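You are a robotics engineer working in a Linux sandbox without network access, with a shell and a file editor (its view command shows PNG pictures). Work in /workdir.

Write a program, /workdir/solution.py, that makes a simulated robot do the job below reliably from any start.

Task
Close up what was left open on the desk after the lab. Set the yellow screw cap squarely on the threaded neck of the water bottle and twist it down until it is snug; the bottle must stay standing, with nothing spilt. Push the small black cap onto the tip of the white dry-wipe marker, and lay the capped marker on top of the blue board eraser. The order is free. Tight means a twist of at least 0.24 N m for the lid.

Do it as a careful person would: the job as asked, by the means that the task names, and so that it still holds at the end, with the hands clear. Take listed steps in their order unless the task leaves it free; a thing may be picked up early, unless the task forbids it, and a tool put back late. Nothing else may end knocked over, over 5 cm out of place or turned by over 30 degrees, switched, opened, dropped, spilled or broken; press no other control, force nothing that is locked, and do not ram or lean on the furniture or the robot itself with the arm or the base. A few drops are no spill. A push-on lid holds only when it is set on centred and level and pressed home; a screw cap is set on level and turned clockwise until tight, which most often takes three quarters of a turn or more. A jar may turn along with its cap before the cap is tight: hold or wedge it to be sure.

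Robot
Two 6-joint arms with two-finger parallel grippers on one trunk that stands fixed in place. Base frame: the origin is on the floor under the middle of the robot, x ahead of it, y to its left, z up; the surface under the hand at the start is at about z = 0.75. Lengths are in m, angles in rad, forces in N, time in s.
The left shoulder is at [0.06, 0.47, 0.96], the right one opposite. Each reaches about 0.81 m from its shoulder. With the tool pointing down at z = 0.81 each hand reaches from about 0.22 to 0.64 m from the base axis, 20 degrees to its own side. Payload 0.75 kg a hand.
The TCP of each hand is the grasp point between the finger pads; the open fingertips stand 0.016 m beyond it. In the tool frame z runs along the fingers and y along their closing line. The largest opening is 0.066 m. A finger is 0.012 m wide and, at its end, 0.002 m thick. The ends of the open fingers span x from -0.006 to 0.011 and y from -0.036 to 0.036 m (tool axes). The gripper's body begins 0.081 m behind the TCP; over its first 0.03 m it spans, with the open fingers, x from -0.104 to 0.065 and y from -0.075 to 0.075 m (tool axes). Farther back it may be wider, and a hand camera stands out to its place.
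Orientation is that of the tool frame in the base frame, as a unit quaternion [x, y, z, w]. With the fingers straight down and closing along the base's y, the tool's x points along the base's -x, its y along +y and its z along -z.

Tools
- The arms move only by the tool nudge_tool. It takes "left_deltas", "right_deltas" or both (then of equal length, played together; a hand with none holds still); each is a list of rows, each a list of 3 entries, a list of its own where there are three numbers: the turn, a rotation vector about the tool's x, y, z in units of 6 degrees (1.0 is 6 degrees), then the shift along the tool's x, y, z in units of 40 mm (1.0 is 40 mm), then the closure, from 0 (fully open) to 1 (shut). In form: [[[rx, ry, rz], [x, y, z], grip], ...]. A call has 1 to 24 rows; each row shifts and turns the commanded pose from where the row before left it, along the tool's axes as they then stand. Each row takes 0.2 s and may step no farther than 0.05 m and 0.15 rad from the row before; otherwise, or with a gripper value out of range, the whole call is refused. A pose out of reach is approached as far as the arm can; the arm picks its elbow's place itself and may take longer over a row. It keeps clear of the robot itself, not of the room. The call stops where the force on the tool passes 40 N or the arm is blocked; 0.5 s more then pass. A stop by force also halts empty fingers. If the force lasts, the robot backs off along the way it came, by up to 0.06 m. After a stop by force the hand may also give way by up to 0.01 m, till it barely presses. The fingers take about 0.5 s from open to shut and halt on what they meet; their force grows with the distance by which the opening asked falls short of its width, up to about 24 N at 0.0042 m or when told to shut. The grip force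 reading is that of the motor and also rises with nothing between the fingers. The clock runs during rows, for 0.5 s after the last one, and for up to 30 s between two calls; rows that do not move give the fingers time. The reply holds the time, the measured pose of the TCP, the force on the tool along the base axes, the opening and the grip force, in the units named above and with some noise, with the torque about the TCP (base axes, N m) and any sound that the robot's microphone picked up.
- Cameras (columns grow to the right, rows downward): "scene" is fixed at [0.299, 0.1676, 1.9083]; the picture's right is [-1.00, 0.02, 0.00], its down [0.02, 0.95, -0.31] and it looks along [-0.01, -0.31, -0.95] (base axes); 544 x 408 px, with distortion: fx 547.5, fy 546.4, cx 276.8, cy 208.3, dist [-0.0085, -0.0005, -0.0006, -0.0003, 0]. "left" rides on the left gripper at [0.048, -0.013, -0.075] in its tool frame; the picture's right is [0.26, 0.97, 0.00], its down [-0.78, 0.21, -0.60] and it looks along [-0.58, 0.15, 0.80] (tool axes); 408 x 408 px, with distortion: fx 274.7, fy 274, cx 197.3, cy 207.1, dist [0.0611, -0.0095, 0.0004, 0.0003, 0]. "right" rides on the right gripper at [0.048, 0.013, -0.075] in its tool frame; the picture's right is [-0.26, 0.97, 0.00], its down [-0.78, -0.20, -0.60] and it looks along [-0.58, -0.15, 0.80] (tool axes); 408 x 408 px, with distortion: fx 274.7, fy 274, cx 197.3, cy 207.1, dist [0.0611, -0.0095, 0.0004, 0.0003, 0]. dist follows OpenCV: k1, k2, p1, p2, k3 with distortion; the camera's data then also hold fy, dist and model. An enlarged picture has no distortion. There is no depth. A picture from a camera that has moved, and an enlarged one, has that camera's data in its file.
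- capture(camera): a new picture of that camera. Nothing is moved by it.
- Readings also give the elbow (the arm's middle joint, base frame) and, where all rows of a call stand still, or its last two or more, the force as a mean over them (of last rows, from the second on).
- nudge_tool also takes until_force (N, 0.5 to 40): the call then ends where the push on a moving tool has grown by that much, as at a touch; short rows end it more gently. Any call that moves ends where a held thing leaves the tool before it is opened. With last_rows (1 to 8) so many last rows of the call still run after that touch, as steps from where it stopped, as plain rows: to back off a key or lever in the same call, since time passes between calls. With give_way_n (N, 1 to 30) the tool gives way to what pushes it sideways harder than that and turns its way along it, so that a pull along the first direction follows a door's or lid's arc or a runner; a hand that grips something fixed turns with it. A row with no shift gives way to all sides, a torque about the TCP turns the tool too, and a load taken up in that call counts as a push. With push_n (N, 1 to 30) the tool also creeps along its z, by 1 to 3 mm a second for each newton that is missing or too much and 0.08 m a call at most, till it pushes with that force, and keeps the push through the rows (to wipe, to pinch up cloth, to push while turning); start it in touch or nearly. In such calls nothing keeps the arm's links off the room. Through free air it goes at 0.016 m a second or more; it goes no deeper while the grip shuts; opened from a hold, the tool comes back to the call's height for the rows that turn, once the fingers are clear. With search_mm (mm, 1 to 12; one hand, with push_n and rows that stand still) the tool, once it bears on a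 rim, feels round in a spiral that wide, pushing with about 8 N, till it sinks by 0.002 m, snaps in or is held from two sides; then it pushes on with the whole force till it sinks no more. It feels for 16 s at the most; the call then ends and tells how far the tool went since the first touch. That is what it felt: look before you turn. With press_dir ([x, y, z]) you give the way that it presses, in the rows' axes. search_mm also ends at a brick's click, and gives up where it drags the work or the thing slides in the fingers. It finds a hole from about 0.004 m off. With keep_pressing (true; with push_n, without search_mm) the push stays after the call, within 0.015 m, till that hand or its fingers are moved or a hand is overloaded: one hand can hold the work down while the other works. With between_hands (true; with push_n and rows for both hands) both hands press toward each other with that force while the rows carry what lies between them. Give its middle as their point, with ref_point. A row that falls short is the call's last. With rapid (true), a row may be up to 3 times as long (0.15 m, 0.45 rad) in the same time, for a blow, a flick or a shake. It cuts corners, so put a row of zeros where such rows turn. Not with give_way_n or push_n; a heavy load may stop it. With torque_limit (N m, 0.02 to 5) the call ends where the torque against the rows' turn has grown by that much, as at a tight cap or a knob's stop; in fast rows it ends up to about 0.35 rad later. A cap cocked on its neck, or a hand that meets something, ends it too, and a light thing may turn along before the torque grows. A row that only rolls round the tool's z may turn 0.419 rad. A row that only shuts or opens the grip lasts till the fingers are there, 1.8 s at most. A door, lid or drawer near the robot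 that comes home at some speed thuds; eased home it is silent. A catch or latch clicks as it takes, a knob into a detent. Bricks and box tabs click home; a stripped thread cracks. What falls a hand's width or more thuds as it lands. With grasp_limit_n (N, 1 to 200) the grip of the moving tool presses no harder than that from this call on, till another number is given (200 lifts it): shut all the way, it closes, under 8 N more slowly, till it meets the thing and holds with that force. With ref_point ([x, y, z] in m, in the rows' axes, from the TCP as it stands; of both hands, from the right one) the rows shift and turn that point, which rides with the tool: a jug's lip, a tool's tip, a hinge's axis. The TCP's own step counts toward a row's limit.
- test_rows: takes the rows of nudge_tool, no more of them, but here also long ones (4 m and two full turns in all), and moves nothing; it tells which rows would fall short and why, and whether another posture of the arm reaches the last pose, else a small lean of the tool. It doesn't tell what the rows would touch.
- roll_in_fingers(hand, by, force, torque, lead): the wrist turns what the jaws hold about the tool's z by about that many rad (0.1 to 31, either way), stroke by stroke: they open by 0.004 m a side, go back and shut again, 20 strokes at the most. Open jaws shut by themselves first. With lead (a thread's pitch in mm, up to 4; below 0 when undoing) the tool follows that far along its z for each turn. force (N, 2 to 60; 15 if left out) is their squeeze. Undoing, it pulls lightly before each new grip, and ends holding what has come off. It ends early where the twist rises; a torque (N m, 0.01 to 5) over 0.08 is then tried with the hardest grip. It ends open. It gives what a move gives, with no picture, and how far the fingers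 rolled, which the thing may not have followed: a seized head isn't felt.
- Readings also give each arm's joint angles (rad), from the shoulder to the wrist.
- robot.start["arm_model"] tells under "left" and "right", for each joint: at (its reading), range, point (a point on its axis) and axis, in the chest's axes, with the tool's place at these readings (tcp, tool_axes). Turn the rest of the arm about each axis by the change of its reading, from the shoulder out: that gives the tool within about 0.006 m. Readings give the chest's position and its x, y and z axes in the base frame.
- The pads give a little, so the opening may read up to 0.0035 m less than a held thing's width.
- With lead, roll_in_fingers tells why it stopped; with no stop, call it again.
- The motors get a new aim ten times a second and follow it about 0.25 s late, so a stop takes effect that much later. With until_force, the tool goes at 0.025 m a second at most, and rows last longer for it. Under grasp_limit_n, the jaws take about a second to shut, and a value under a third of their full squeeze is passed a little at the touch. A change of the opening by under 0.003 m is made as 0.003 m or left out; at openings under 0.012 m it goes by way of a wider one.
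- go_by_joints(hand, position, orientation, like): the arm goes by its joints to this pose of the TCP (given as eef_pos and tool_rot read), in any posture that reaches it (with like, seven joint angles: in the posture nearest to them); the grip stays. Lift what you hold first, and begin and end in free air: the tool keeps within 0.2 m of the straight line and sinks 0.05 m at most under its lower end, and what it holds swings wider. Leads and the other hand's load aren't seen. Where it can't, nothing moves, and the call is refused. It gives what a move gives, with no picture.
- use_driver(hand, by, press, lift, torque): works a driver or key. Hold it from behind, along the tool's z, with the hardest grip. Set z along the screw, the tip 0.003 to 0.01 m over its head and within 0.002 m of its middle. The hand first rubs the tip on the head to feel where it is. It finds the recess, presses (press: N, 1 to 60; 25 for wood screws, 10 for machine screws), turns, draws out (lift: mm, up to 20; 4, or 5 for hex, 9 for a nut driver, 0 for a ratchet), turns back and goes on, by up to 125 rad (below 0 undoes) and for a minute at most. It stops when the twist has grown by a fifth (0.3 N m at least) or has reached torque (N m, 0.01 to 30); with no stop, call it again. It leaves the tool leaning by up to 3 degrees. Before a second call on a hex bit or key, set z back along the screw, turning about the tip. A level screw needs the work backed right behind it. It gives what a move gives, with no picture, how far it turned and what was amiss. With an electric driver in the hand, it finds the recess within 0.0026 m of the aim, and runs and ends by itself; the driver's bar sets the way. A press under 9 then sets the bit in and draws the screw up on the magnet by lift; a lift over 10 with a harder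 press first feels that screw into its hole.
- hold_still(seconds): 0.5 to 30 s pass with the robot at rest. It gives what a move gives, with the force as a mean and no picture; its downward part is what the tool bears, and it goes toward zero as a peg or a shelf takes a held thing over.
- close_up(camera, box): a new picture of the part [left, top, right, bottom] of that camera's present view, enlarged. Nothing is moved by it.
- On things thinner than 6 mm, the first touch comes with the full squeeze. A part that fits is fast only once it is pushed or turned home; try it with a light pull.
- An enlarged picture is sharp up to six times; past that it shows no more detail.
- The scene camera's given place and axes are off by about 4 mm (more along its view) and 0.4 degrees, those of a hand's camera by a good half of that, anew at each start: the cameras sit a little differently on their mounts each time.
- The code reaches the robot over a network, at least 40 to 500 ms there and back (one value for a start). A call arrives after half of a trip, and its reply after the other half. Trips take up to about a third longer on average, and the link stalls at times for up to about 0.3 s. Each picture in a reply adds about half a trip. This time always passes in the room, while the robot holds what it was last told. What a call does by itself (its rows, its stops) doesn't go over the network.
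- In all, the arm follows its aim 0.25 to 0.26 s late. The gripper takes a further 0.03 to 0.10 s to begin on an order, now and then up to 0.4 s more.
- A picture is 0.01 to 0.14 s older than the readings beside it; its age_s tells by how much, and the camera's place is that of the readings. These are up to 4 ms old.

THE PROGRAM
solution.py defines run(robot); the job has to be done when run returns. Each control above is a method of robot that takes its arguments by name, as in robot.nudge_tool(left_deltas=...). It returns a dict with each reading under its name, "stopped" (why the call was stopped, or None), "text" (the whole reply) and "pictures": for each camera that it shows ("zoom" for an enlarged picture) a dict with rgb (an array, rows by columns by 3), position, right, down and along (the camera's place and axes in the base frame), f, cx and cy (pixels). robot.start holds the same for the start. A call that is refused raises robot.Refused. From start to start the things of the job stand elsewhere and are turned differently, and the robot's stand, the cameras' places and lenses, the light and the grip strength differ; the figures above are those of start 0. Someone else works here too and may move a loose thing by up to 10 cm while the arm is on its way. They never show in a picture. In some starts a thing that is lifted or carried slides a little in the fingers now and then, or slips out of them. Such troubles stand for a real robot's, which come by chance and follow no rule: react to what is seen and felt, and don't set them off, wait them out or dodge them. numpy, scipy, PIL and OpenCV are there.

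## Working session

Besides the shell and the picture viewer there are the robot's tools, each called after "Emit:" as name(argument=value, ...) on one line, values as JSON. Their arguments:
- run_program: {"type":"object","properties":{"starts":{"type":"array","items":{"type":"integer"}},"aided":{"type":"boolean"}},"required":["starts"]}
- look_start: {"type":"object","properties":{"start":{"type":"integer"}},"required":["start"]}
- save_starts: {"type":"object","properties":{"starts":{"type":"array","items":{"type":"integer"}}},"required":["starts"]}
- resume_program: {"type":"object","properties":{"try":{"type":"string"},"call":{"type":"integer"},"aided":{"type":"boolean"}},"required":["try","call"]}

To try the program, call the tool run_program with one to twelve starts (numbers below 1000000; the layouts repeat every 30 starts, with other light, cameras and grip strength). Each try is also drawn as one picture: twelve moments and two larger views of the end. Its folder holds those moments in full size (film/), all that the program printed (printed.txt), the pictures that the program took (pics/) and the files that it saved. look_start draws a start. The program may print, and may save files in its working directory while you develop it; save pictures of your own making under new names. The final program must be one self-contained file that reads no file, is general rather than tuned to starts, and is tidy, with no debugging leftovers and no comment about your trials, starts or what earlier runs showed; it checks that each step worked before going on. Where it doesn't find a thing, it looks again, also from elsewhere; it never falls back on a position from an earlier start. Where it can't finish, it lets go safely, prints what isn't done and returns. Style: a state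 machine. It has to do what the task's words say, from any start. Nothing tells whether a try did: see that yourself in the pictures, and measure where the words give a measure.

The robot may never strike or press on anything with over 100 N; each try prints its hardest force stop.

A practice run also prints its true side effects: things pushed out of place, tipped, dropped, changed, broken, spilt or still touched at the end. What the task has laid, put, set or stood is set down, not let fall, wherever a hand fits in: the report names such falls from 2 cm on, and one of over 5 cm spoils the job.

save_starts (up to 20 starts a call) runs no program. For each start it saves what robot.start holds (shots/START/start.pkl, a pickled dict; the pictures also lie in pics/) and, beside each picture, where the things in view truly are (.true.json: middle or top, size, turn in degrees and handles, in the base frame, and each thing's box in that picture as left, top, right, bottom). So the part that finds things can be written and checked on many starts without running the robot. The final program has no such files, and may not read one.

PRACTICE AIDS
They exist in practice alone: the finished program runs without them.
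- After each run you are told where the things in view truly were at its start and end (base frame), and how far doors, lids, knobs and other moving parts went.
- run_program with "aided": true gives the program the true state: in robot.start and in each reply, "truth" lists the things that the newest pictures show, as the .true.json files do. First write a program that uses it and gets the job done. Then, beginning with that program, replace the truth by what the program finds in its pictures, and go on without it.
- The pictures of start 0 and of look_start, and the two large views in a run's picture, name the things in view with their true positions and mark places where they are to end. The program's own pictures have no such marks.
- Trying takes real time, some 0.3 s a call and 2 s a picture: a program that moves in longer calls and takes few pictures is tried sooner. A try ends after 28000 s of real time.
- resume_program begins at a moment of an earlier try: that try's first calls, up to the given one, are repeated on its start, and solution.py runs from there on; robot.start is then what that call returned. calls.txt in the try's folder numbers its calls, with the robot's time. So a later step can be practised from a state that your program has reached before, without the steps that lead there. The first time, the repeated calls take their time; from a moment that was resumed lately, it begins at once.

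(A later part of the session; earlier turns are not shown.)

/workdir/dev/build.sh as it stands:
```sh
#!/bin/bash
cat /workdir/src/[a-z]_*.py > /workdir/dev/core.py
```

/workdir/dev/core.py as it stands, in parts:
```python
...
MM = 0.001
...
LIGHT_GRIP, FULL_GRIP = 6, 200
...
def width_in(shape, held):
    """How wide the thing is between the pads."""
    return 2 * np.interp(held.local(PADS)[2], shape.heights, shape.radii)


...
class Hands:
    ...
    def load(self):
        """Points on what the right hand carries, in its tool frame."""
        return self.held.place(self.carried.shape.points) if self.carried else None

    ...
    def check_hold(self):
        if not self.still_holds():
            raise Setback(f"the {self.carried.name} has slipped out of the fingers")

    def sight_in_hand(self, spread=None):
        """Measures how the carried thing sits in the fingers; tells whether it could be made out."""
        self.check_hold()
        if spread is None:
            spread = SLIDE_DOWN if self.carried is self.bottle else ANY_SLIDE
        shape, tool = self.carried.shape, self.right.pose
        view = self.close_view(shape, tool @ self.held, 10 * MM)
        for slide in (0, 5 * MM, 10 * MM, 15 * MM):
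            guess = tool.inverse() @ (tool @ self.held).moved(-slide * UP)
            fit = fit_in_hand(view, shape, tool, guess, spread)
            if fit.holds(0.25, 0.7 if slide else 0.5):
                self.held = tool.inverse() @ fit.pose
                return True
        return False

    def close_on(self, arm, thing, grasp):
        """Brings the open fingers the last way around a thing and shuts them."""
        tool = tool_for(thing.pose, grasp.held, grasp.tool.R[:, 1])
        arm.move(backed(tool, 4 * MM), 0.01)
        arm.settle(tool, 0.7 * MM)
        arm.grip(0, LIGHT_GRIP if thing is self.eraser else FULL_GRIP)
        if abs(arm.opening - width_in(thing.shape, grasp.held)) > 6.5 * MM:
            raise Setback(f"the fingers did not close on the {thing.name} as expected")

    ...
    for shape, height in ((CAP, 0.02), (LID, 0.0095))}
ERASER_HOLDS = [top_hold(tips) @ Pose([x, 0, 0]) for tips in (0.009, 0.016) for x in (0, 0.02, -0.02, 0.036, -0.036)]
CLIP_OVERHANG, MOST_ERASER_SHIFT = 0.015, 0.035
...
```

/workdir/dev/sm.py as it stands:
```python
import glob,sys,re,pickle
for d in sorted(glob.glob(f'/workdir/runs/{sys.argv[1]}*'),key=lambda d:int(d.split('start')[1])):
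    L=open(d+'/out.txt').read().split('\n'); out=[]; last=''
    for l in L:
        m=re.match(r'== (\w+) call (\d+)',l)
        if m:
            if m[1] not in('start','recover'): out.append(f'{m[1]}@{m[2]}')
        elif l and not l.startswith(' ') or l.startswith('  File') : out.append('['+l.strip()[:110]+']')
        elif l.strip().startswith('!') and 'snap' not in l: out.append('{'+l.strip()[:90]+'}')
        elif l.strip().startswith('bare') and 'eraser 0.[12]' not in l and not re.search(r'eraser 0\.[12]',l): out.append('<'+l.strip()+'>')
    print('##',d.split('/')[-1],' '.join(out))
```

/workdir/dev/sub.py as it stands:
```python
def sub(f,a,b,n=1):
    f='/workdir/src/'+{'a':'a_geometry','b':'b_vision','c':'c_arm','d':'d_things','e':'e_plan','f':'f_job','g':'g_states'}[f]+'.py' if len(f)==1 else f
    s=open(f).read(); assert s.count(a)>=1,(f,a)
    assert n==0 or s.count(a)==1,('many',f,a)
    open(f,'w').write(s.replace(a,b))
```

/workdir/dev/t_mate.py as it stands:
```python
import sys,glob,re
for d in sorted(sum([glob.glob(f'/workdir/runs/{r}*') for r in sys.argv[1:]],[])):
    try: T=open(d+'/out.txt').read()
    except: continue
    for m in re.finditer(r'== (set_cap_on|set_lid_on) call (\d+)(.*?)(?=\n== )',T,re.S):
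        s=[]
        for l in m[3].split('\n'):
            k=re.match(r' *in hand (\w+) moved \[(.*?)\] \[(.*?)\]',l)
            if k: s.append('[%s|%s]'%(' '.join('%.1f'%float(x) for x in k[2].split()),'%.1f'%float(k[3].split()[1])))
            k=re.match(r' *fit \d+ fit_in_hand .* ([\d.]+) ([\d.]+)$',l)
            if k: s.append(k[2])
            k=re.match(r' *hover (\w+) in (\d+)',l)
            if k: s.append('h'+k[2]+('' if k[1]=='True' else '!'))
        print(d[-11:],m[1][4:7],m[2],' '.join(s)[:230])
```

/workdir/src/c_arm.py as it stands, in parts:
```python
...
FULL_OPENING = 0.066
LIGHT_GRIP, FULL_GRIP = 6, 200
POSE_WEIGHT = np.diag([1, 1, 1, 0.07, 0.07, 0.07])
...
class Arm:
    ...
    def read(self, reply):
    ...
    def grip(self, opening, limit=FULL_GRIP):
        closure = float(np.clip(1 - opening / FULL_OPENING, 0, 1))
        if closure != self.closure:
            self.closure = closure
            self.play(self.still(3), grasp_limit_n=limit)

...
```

```bash
cd /workdir/dev; python - <<'E'
from sub import sub
sub('c','LIGHT_GRIP, FULL_GRIP = 6, 200','LIGHT_GRIP, FULL_GRIP = 11, 200')
sub('f','''        arm.grip(0, LIGHT_GRIP if thing is self.eraser else FULL_GRIP)
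        if abs(arm.opening - width_in(thing.shape, grasp.held)) > 6.5 * MM:''','''        limit, squash = (LIGHT_GRIP, 8 * MM) if thing is self.eraser else (FULL_GRIP, 0)
        arm.grip(0, limit)
        if abs(arm.opening + squash - width_in(thing.shape, grasp.held)) > 6.5 * MM:''')
sub('f','''        """Measures how the carried thing sits in the fingers; tells whether it could be made out."""
        self.check_hold()
''','''        """Measures how the carried thing sits in the fingers; tells whether it could be made out.

        The eraser's foam is squashed out of shape there.
        """
        self.check_hold()
        if self.carried is self.eraser:
            return False
''')
sub('g','for x in (0, 0.02, -0.02, 0.036, -0.036)]','for x in (0, 0.015, -0.015, 0.03, -0.03)]')
E
bash build.sh; python t_seat.py set_cap_on 041 042; python t_seat.py set_lid_on 041 042; python t_mate.py 041 042;  awk '/== set_cap_on/{f=1} /== press_cap/{f=0} f' ../runs/042_start69/out.txt | tail -12 | cut -c1-170
```

```text
041_start62 2 114.4/-1 108.3/1 101.8/1 100.7/4 100.3/9 [0.851, 0.885] [ 2.1 -1.4  0.7] press_cap
041_start69 2 115.9/-3 110.8/4 105.5/0 103.9/2 100.2/0 [0.851, 0.885] [-5.3 13.4 -1. ] press_cap
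041_start86 3 118.0/-5 109.6/0 101.6/0 100.3/5 98.8/16 [0.849, 0.884] [  2.3 -10.4  -0.2] press_cap
041_start88 3 113.2/3 106.1/3 101.3/4 100.9/5 100.7/1 [0.851, 0.885] [-14.2   0.1  -2.1] press_cap
042_start60 2 112.0/2 105.5/-1 100.3/0 99.9/1 99.6/6 [0.851, 0.885] [ 6.2  1.4 -0.3] press_cap
042_start69 4 117.6/-1 112.8/0 105.8/-1 101.1/0 101.0/2 [0.851, 0.885] [-5.9 13.6 -0.1] press_cap
042_start86 4 115.1/-4 112.2/5 105.7/0 101.4/0 101.2/5 [0.851, 0.885] [  2.4 -10.5   1.1] press_cap
041_start62 1 214.0/4 207.6/1 207.1/7 207.3/13  [ 3.2 -3.2  1.7] screw_lid
041_start69 1 214.6/13 208.0/9 207.9/15 207.6/13  [-6.4 13.6  2.6] screw_lid
041_start86 2 216.8/-2 207.9/2 205.9/11 205.7/14  [  1.3 -12.3   1.8] screw_lid
041_start88 1 214.6/-1 206.3/-1 205.2/12 205.1/9  [-14.6  -1.4  -1.2] screw_lid
042_start60 1 214.1/0 208.8/1 205.2/7 205.0/11  [ 5.9  0.1 -1.1] screw_lid
042_start69 1 216.1/4 209.0/-1 208.8/8 208.7/13  [-6.4 13.4  3. ] screw_lid
042_start86 1 215.5/-6 208.7/-1 208.6/2 208.3/18  [  1.6 -12.    2.2] screw_lid
041_start62 cap 87 0.97 [-0.2 0.1 -0.0|-1.0] 0.87 [0.0 0.0 1.4|-0.5] h3 h6
041_start62 lid 304 1.00 [-0.2 0.0 -0.1|-0.5] 0.99 [0.3 0.1 4.3|0.3] h10
041_start69 cap 136 1.00 [-0.1 -0.1 0.4|-0.2] 1.00 [-0.0 -0.0 0.1|-0.1] h5 h9
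041_start69 lid 408 0.99 [-0.0 -0.0 -0.4|-0.4] 0.99 [0.3 0.0 1.1|-0.3] h5
041_start86 cap 128 1.00 [-0.0 -0.0 0.5|-0.1] 1.00 [-0.0 -0.0 0.1|-0.0] h4 0.99 [-0.0 -0.0 0.0|0.0] h3 h5
041_start86 lid 339 1.00 [-0.6 0.1 -1.1|-0.7] 0.99 [-0.0 0.0 0.5|-0.5] h9 h5
041_start88 cap 84 0.99 [-0.2 0.1 0.9|-1.2] 0.89 [-0.1 -0.0 0.1|-0.2] h3 h4 h5
041_start88 lid 318 1.00 [0.1 -0.0 0.5|-0.2] 0.98 [0.2 0.1 2.1|-0.3] h7
042_start60 lid 157 1.00 [0.0 -0.1 0.5|-0.2] 0.97 [0.2 0.0 1.0|-0.2] h7
042_start60 cap 425 0.97 [0.0 -0.0 1.4|-0.8]
042_start60 cap 466 0.94 [-0.3 0.1 0.1|-1.6] 0.91 [-0.1 -0.0 0.2|-0.1] h2 h5
042_start69 cap 133 1.00 [-0.2 0.0 -0.2|-0.9] 0.99 [-0.0 -0.0 0.1|-0.2] h2 h9 h13! h2
042_start69 lid 474 0.98 [-0.7 0.0 -1.2|-0.9] 0.98 [-0.1 -0.0 0.2|-0.4] h4
042_start86 cap 129 1.00 [-0.1 0.1 0.8|-0.7] 1.00 [-0.0 -0.0 0.2|-0.1] h4 h4 h4 h9
042_start86 lid 372 1.00 [-0.5 0.1 2.5|-0.3] 0.98 [0.1 0.1 3.5|0.1] h4
      look 165 right True [ 0.19  0.31 -0.  ] [-0.07  0.01 -0.02]
      fit 166 fit_resting [-0.1   0.96  0.  ] [0. 0. 0.] 1.00 0.77
      fit 168 fit_in_hand [ 0.1   0.01 -0.12] [ 0.04 -0.2   0.  ] 0.47 0.99
      in hand True moved [-0.04 -0.01  0.12] [ 0.02 -0.2  -0.  ] middle [ 542.11 -272.42  904.94] tilt 0.6 az -158
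      truth marker cap [0.548, -0.286, 0.905] yaw 175.0 tilt 0 [0.887, 0.922] 
      look 169 right True [ 0.06 -0.03 -0.08] [-0.03  0.01 -0.03]
      fit 170 fit_resting [0.19 0.07 0.  ] [0. 0. 0.] 1.00 0.74
      hover True in 2 172 err [-0.2   0.08  3.3 ] [ 0.3  -0.27  0.17] F [15.7, 7.7, 1.9] T [-0.21, 0.21, -0.02] w 0.0175
      hover True in 9 183 err [0.53 0.12 5.91] [ 0.3  -0.5   0.41] F [-9.0, -2.0, -3.9] T [0.11, -0.15, -0.02] w 0.0175
      hover False in 13 198 err [0.56 0.54 7.79] [ 0.56 -0.64 -0.07] F [-13.4, -5.6, -6.0] T [0.02, -0.41, 0.06] w 0.0175
      hover True in 2 203 err [0.88 0.42 7.57] [ 0.41 -0.8  -0.05] F [6.4, 2.6, -1.3] T [0.03, -0.12, 0.01] w 0.0175
      truth marker cap [0.545, -0.287, 0.868] yaw 175.0 tilt 0 [0.851, 0.885] 
```

```bash
cd /workdir/dev; cat > t_dips.py <<'E'
import sys,glob,re,pickle,numpy as np
for d in sorted(sum([glob.glob(f'/workdir/runs/{r}*') for r in sys.argv[1:]],[])):
    try: T=open(d+'/out.txt').read(); L=pickle.load(open(d+'/log.pkl','rb'))
    except: continue
    for m in re.finditer(r'== (set_cap_on|set_lid_on) call (\d+)(.*?)\n== (\w+) call (\d+)',T,re.S):
        hs=list(re.finditer(r'hover (\w+) in (\d+) (\d+) err \[(.*?)\]',m[3]))
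        if len(hs)<=(2 if 'cap' in m[1] else 1): continue
        print(d[-11:],m[1])
        for i,h in enumerate(hs):
            n=int(h[3]); e=[float(x) for x in h[4].split()]; z0=L[n][2]['right_eef_pos']
            end=int(hs[i+1][3])-int(hs[i+1][2]) if i+1<len(hs) else min(n+5,int(m[5]))
            print('   ',h[1],h[2],np.round(e,1),' '.join('%.1f(%.1f,%.1f)/%d'%(e[2]-1+(r['right_eef_pos'][2]-z0[2])*1e3,(r['right_eef_pos'][0]-z0[0])*1e3,(r['right_eef_pos'][1]-z0[1])*1e3,r['right_force'][2]) for c,k,r in L[n:end+1] if c=='nudge_tool'))
E
python t_dips.py 040 041 042
```

```text
040_start67 set_cap_on
    True 5 [-0.4 -0.3  3.9] 2.9(0.0,0.0)/-5 -4.5(0.2,0.1)/-1
    True 11 [ 0.2 -0.3  3. ] 2.0(0.0,0.0)/3 -1.1(-0.9,-0.3)/10 -1.2(-0.2,0.0)/6
    True 1 [0.5 0.4 7.1] 6.1(0.0,0.0)/-7 2.6(-0.3,0.1)/3 -2.7(-0.7,0.0)/-1 -4.6(-1.1,-0.6)/2 -6.1(-1.3,-0.7)/-1 -9.6(-1.6,-0.4)/-3
040_start79 set_lid_on
    True 5 [-0.3 -0.6  2.6] 1.6(0.0,0.0)/12 1.5(-0.1,-0.2)/15
    True 9 [-0.6 -0.2  4.6] 3.6(0.0,0.0)/2 -0.1(0.7,0.5)/7 -0.1(1.0,0.7)/12
    True 5 [ 0.1 -0.6  2.3] 1.3(0.0,0.0)/-4 -5.5(-0.1,0.4)/0
041_start86 set_cap_on
    True 4 [0.6 0.1 3.9] 2.9(0.0,0.0)/-2 2.4(0.7,0.9)/3 8.9(-1.2,-0.5)/-8
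    True 3 [1.1 0.1 2.6] 1.6(0.0,0.0)/0 -5.6(-2.3,-1.7)/5
    True 5 [1.1 0.7 8. ] 7.0(0.0,0.0)/-5 -1.4(0.1,0.2)/0 -9.4(-0.7,-0.7)/0 -10.7(0.3,0.0)/5 -12.2(0.5,0.2)/16 -12.1(0.4,0.0)/1
041_start86 set_lid_on
    True 9 [-0.5  0.5  5.5] 4.5(0.0,0.0)/-1 2.0(1.2,1.3)/2 1.9(1.6,1.7)/8
    True 5 [ 0.1 -0.1  4.8] 3.8(0.0,0.0)/-2 -5.1(-0.1,0.9)/2
041_start88 set_cap_on
    True 3 [ 0.6 -0.1  4.6] 3.6(0.0,0.0)/0 -3.3(-0.9,0.4)/2
    True 4 [0.8 0.  2.8] 1.8(0.0,0.0)/3 -1.7(-1.7,-1.1)/6 -1.8(-1.5,-1.1)/11
    True 5 [-0.2  0.4  3.2] 2.2(0.0,0.0)/3 -4.9(-1.4,-0.4)/3 -9.7(-2.2,-0.7)/4 -10.1(-2.3,-0.7)/5 -10.3(-1.2,-0.4)/1 -10.1(-0.9,-0.5)/-2
042_start69 set_cap_on
    True 2 [-0.2  0.1  3.3] 2.3(0.0,0.0)/1 -2.5(-0.4,-0.6)/0 -3.0(-0.2,-0.4)/5
    True 9 [0.5 0.1 5.9] 4.9(0.0,0.0)/-3 0.2(0.8,-0.5)/0 0.0(1.2,-0.4)/3
    False 13 [0.6 0.5 7.8] 6.8(0.0,0.0)/-6 5.4(0.5,0.6)/6 -0.1(-0.3,0.6)/0 -0.2(-0.2,0.6)/7
    True 2 [0.9 0.4 7.6] 6.6(0.0,0.0)/-1 1.8(-1.0,-0.8)/0 -5.2(-2.2,-1.1)/-1 -9.9(-1.5,-0.9)/0 -10.0(-1.4,-0.8)/2 -10.4(0.2,-0.1)/6
042_start86 set_cap_on
    True 4 [-0.1 -0.4  3.6] 2.6(0.0,0.0)/-1 -5.1(-0.1,0.0)/3
    True 4 [0.6 0.3 3.6] 2.6(0.0,0.0)/-6 0.6(-0.1,0.0)/4 -0.0(-0.4,-0.1)/4
    True 4 [0.6 1.1 6.2] 5.2(0.0,0.0)/1 -0.1(0.5,0.2)/6 -0.2(1.0,0.3)/9
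    True 9 [0.9 0.1 5.1] 4.1(0.0,0.0)/-4 1.2(-0.2,0.8)/5 -5.3(-1.3,-0.1)/0 -9.6(-2.0,-0.6)/0 -9.8(-1.5,-0.2)/5 -11.0(-0.4,1.0)/11
```

```bash
cd /workdir && bash dev/build.sh && python dev/lint.py; cat dev/final.sh; cat dev/crowd.py; wc -l dev/core.py
```

```text
once: ['__matmul__']
never read: []
beside_clip {'eye'}
is_yellow {'wood'}
is_blue {'wood'}
#!/bin/bash
bash /workdir/dev/build.sh; (cat /workdir/src/header.txt; echo; cat /workdir/dev/core.py) > /workdir/solution.py
from h import *
class Crowder(Verbose):
    crowded=False
    def crowd_plan(self):
        e=self.eraser; room=self.room; room.mind(self.left,self.left.pose); goals=[]
        for loose in sorted((self.lid,self.cap),key=lambda t:np.linalg.norm(t.pose.p-e.pose.p)):
            for dx in np.arange(-0.12,0.12,0.004):
                for dy in np.arange(-0.12,0.12,0.004):
                    pose=e.pose.moved(np.array([dx,dy,0]))
                    with room.supposing(e,pose):
                        g={o:e.gap(o.pose.place(o.shape.points)).min() for o in room.placed() if o is not e}
                        if 0.007<g[loose]<0.011 and min(g.values())>0.007 and Grid.read(room.bare,pose.place(e.shape.points)).min()>0 and abs(pose.local(loose.pose.p)[0])<0.05: goals.append((loose,pose))
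        for loose,goal in goals[::3]:
            room.patience=100
            plan=room.transfer(self.right,e,room.grasps(self.right,e,ERASER_HOLDS),[goal],then=lambda: not room.without(self.bottle,lambda:self.is_free(loose)))
            if plan: return plan
    def decide(self):
        if not self.crowded:
            self.crowded=True; self.plan=self.crowd_plan(); print('CROWD',self.plan and self.plan.goal.p)
            if self.plan: return self.lay_down
        return super().decide()
2387 dev/core.py
```

```bash
cd /workdir && cat solution.py
```

```text
import sys; sys.path.insert(0,'/workdir/dev')
from crowd import *
run=harness(Crowder,steps=90)
```

Emit:
run_program(starts=[69], aided=true)

```text
start 69: the program ran to its end; ended at 654 s after 555 calls; force stops 0; side effects: none; picture: runs/043_start69/film.png
truly, at the start (base frame, m): dry-wipe marker middle [0.541, -0.073, 0.758], turned -45.0 degrees; board eraser middle [0.278, -0.207, 0.764], turned 167.0 degrees; water bottle middle [0.402, -0.24, 0.856], turned 32.0 degrees; microphone mute key middle [0.264, -0.539, 0.925], slid to -0.0 (shut 0.0, open 0.002); microphone head middle [0.264, -0.539, 0.87], turned to -0.0 degrees (shut 0.0, open 35.0); lid middle [0.241, -0.311, 0.756], turned -45.0 degrees
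truly, at the end (base frame, m): dry-wipe marker middle [0.258, -0.235, 0.787], turned -102.0 degrees; board eraser middle [0.246, -0.23, 0.764], turned 167.0 degrees; water bottle middle [0.403, -0.241, 0.856], turned 33.0 degrees; lid middle [0.403, -0.241, 0.96], turned 60.0 degrees; microphone mute key middle [0.264, -0.539, 0.925], slid to -0.0 (shut 0.0, open 0.002); microphone head middle [0.264, -0.539, 0.87], turned to -0.0 degrees (shut 0.0, open 35.0); marker cap middle [0.312, -0.245, 0.788], turned 78.0 degrees; kit leaflet middle [0.386, -0.442, 0.751], its own corners [[0.296, -0.453, 0.75], [0.366, -0.531, 0.751], [0.476, -0.432, 0.75], [0.406, -0.354, 0.75]], 100% lying open; desk microphone middle [0.264, -0.539, 0.8], turned -45.0 degrees; phone home key middle [0.502, -0.433, 0.761], slid to -0.0 (shut 0.0, open 0.002); monitor screen middle [0.565, -0.657, 1.033], turned to -0.0 degrees (shut 0.0, open 15.0)
truly, parts that move: microphone mute key slides from 0 (shut) to 2 (open) mm: -0 at the start, -0 to -0 on the way, -0 at the end; microphone head turns from 0 (shut) to 35 (open) degrees: -0 at the start, -0 to -0 on the way, -0 at the end; monitor screen turns from 0 (shut) to 15 (open) degrees: -0 at the start, -0 to -0 on the way, -0 at the end; phone home key slides from 0 (shut) to 2 (open) mm: -0 at the start, -0 to -0 on the way, -0 at the end; top left desk drawer slides from 0 (shut) to 400 (open) mm: 0 at the start, 0 to 0 on the way, 0 at the end; blue car rear right wheel turns from 0 (shut) to 360 (open) degrees: 2.1 at the start, 2.1 to 2.1 on the way, 2.1 at the end; middle left desk drawer slides from 0 (shut) to 400 (open) mm: 0 at the start, 0 to 0 on the way, 0 at the end
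```

```bash
cd /workdir/dev && python sm.py 043 | head -60; grep -n "Not done" ../runs/043_start69/printed.txt; cd /workdir; bash dev/final.sh; python -c "import ast;ast.parse(open('solution.py').read())"; wc solution.py; cp solution.py dev/final_044.py
```

```text
## 043_start69 survey@8 [CROWD [ 0.24 -0.25  0.75]] lay_down@23 lay_down@55 stand_up@91 set_cap_on@126 press_cap@184 shift_eraser@200 lay_down@232 [lay_down: the marker is not where it was] survey@241 lay_down@256 lay_on_eraser@284 shift_bottle@327 steady_bottle@383 set_lid_on@407 screw_lid@443 shift_bottle@488 survey@545 finish@554 end@555
  2398  13012 112776 solution.py
```

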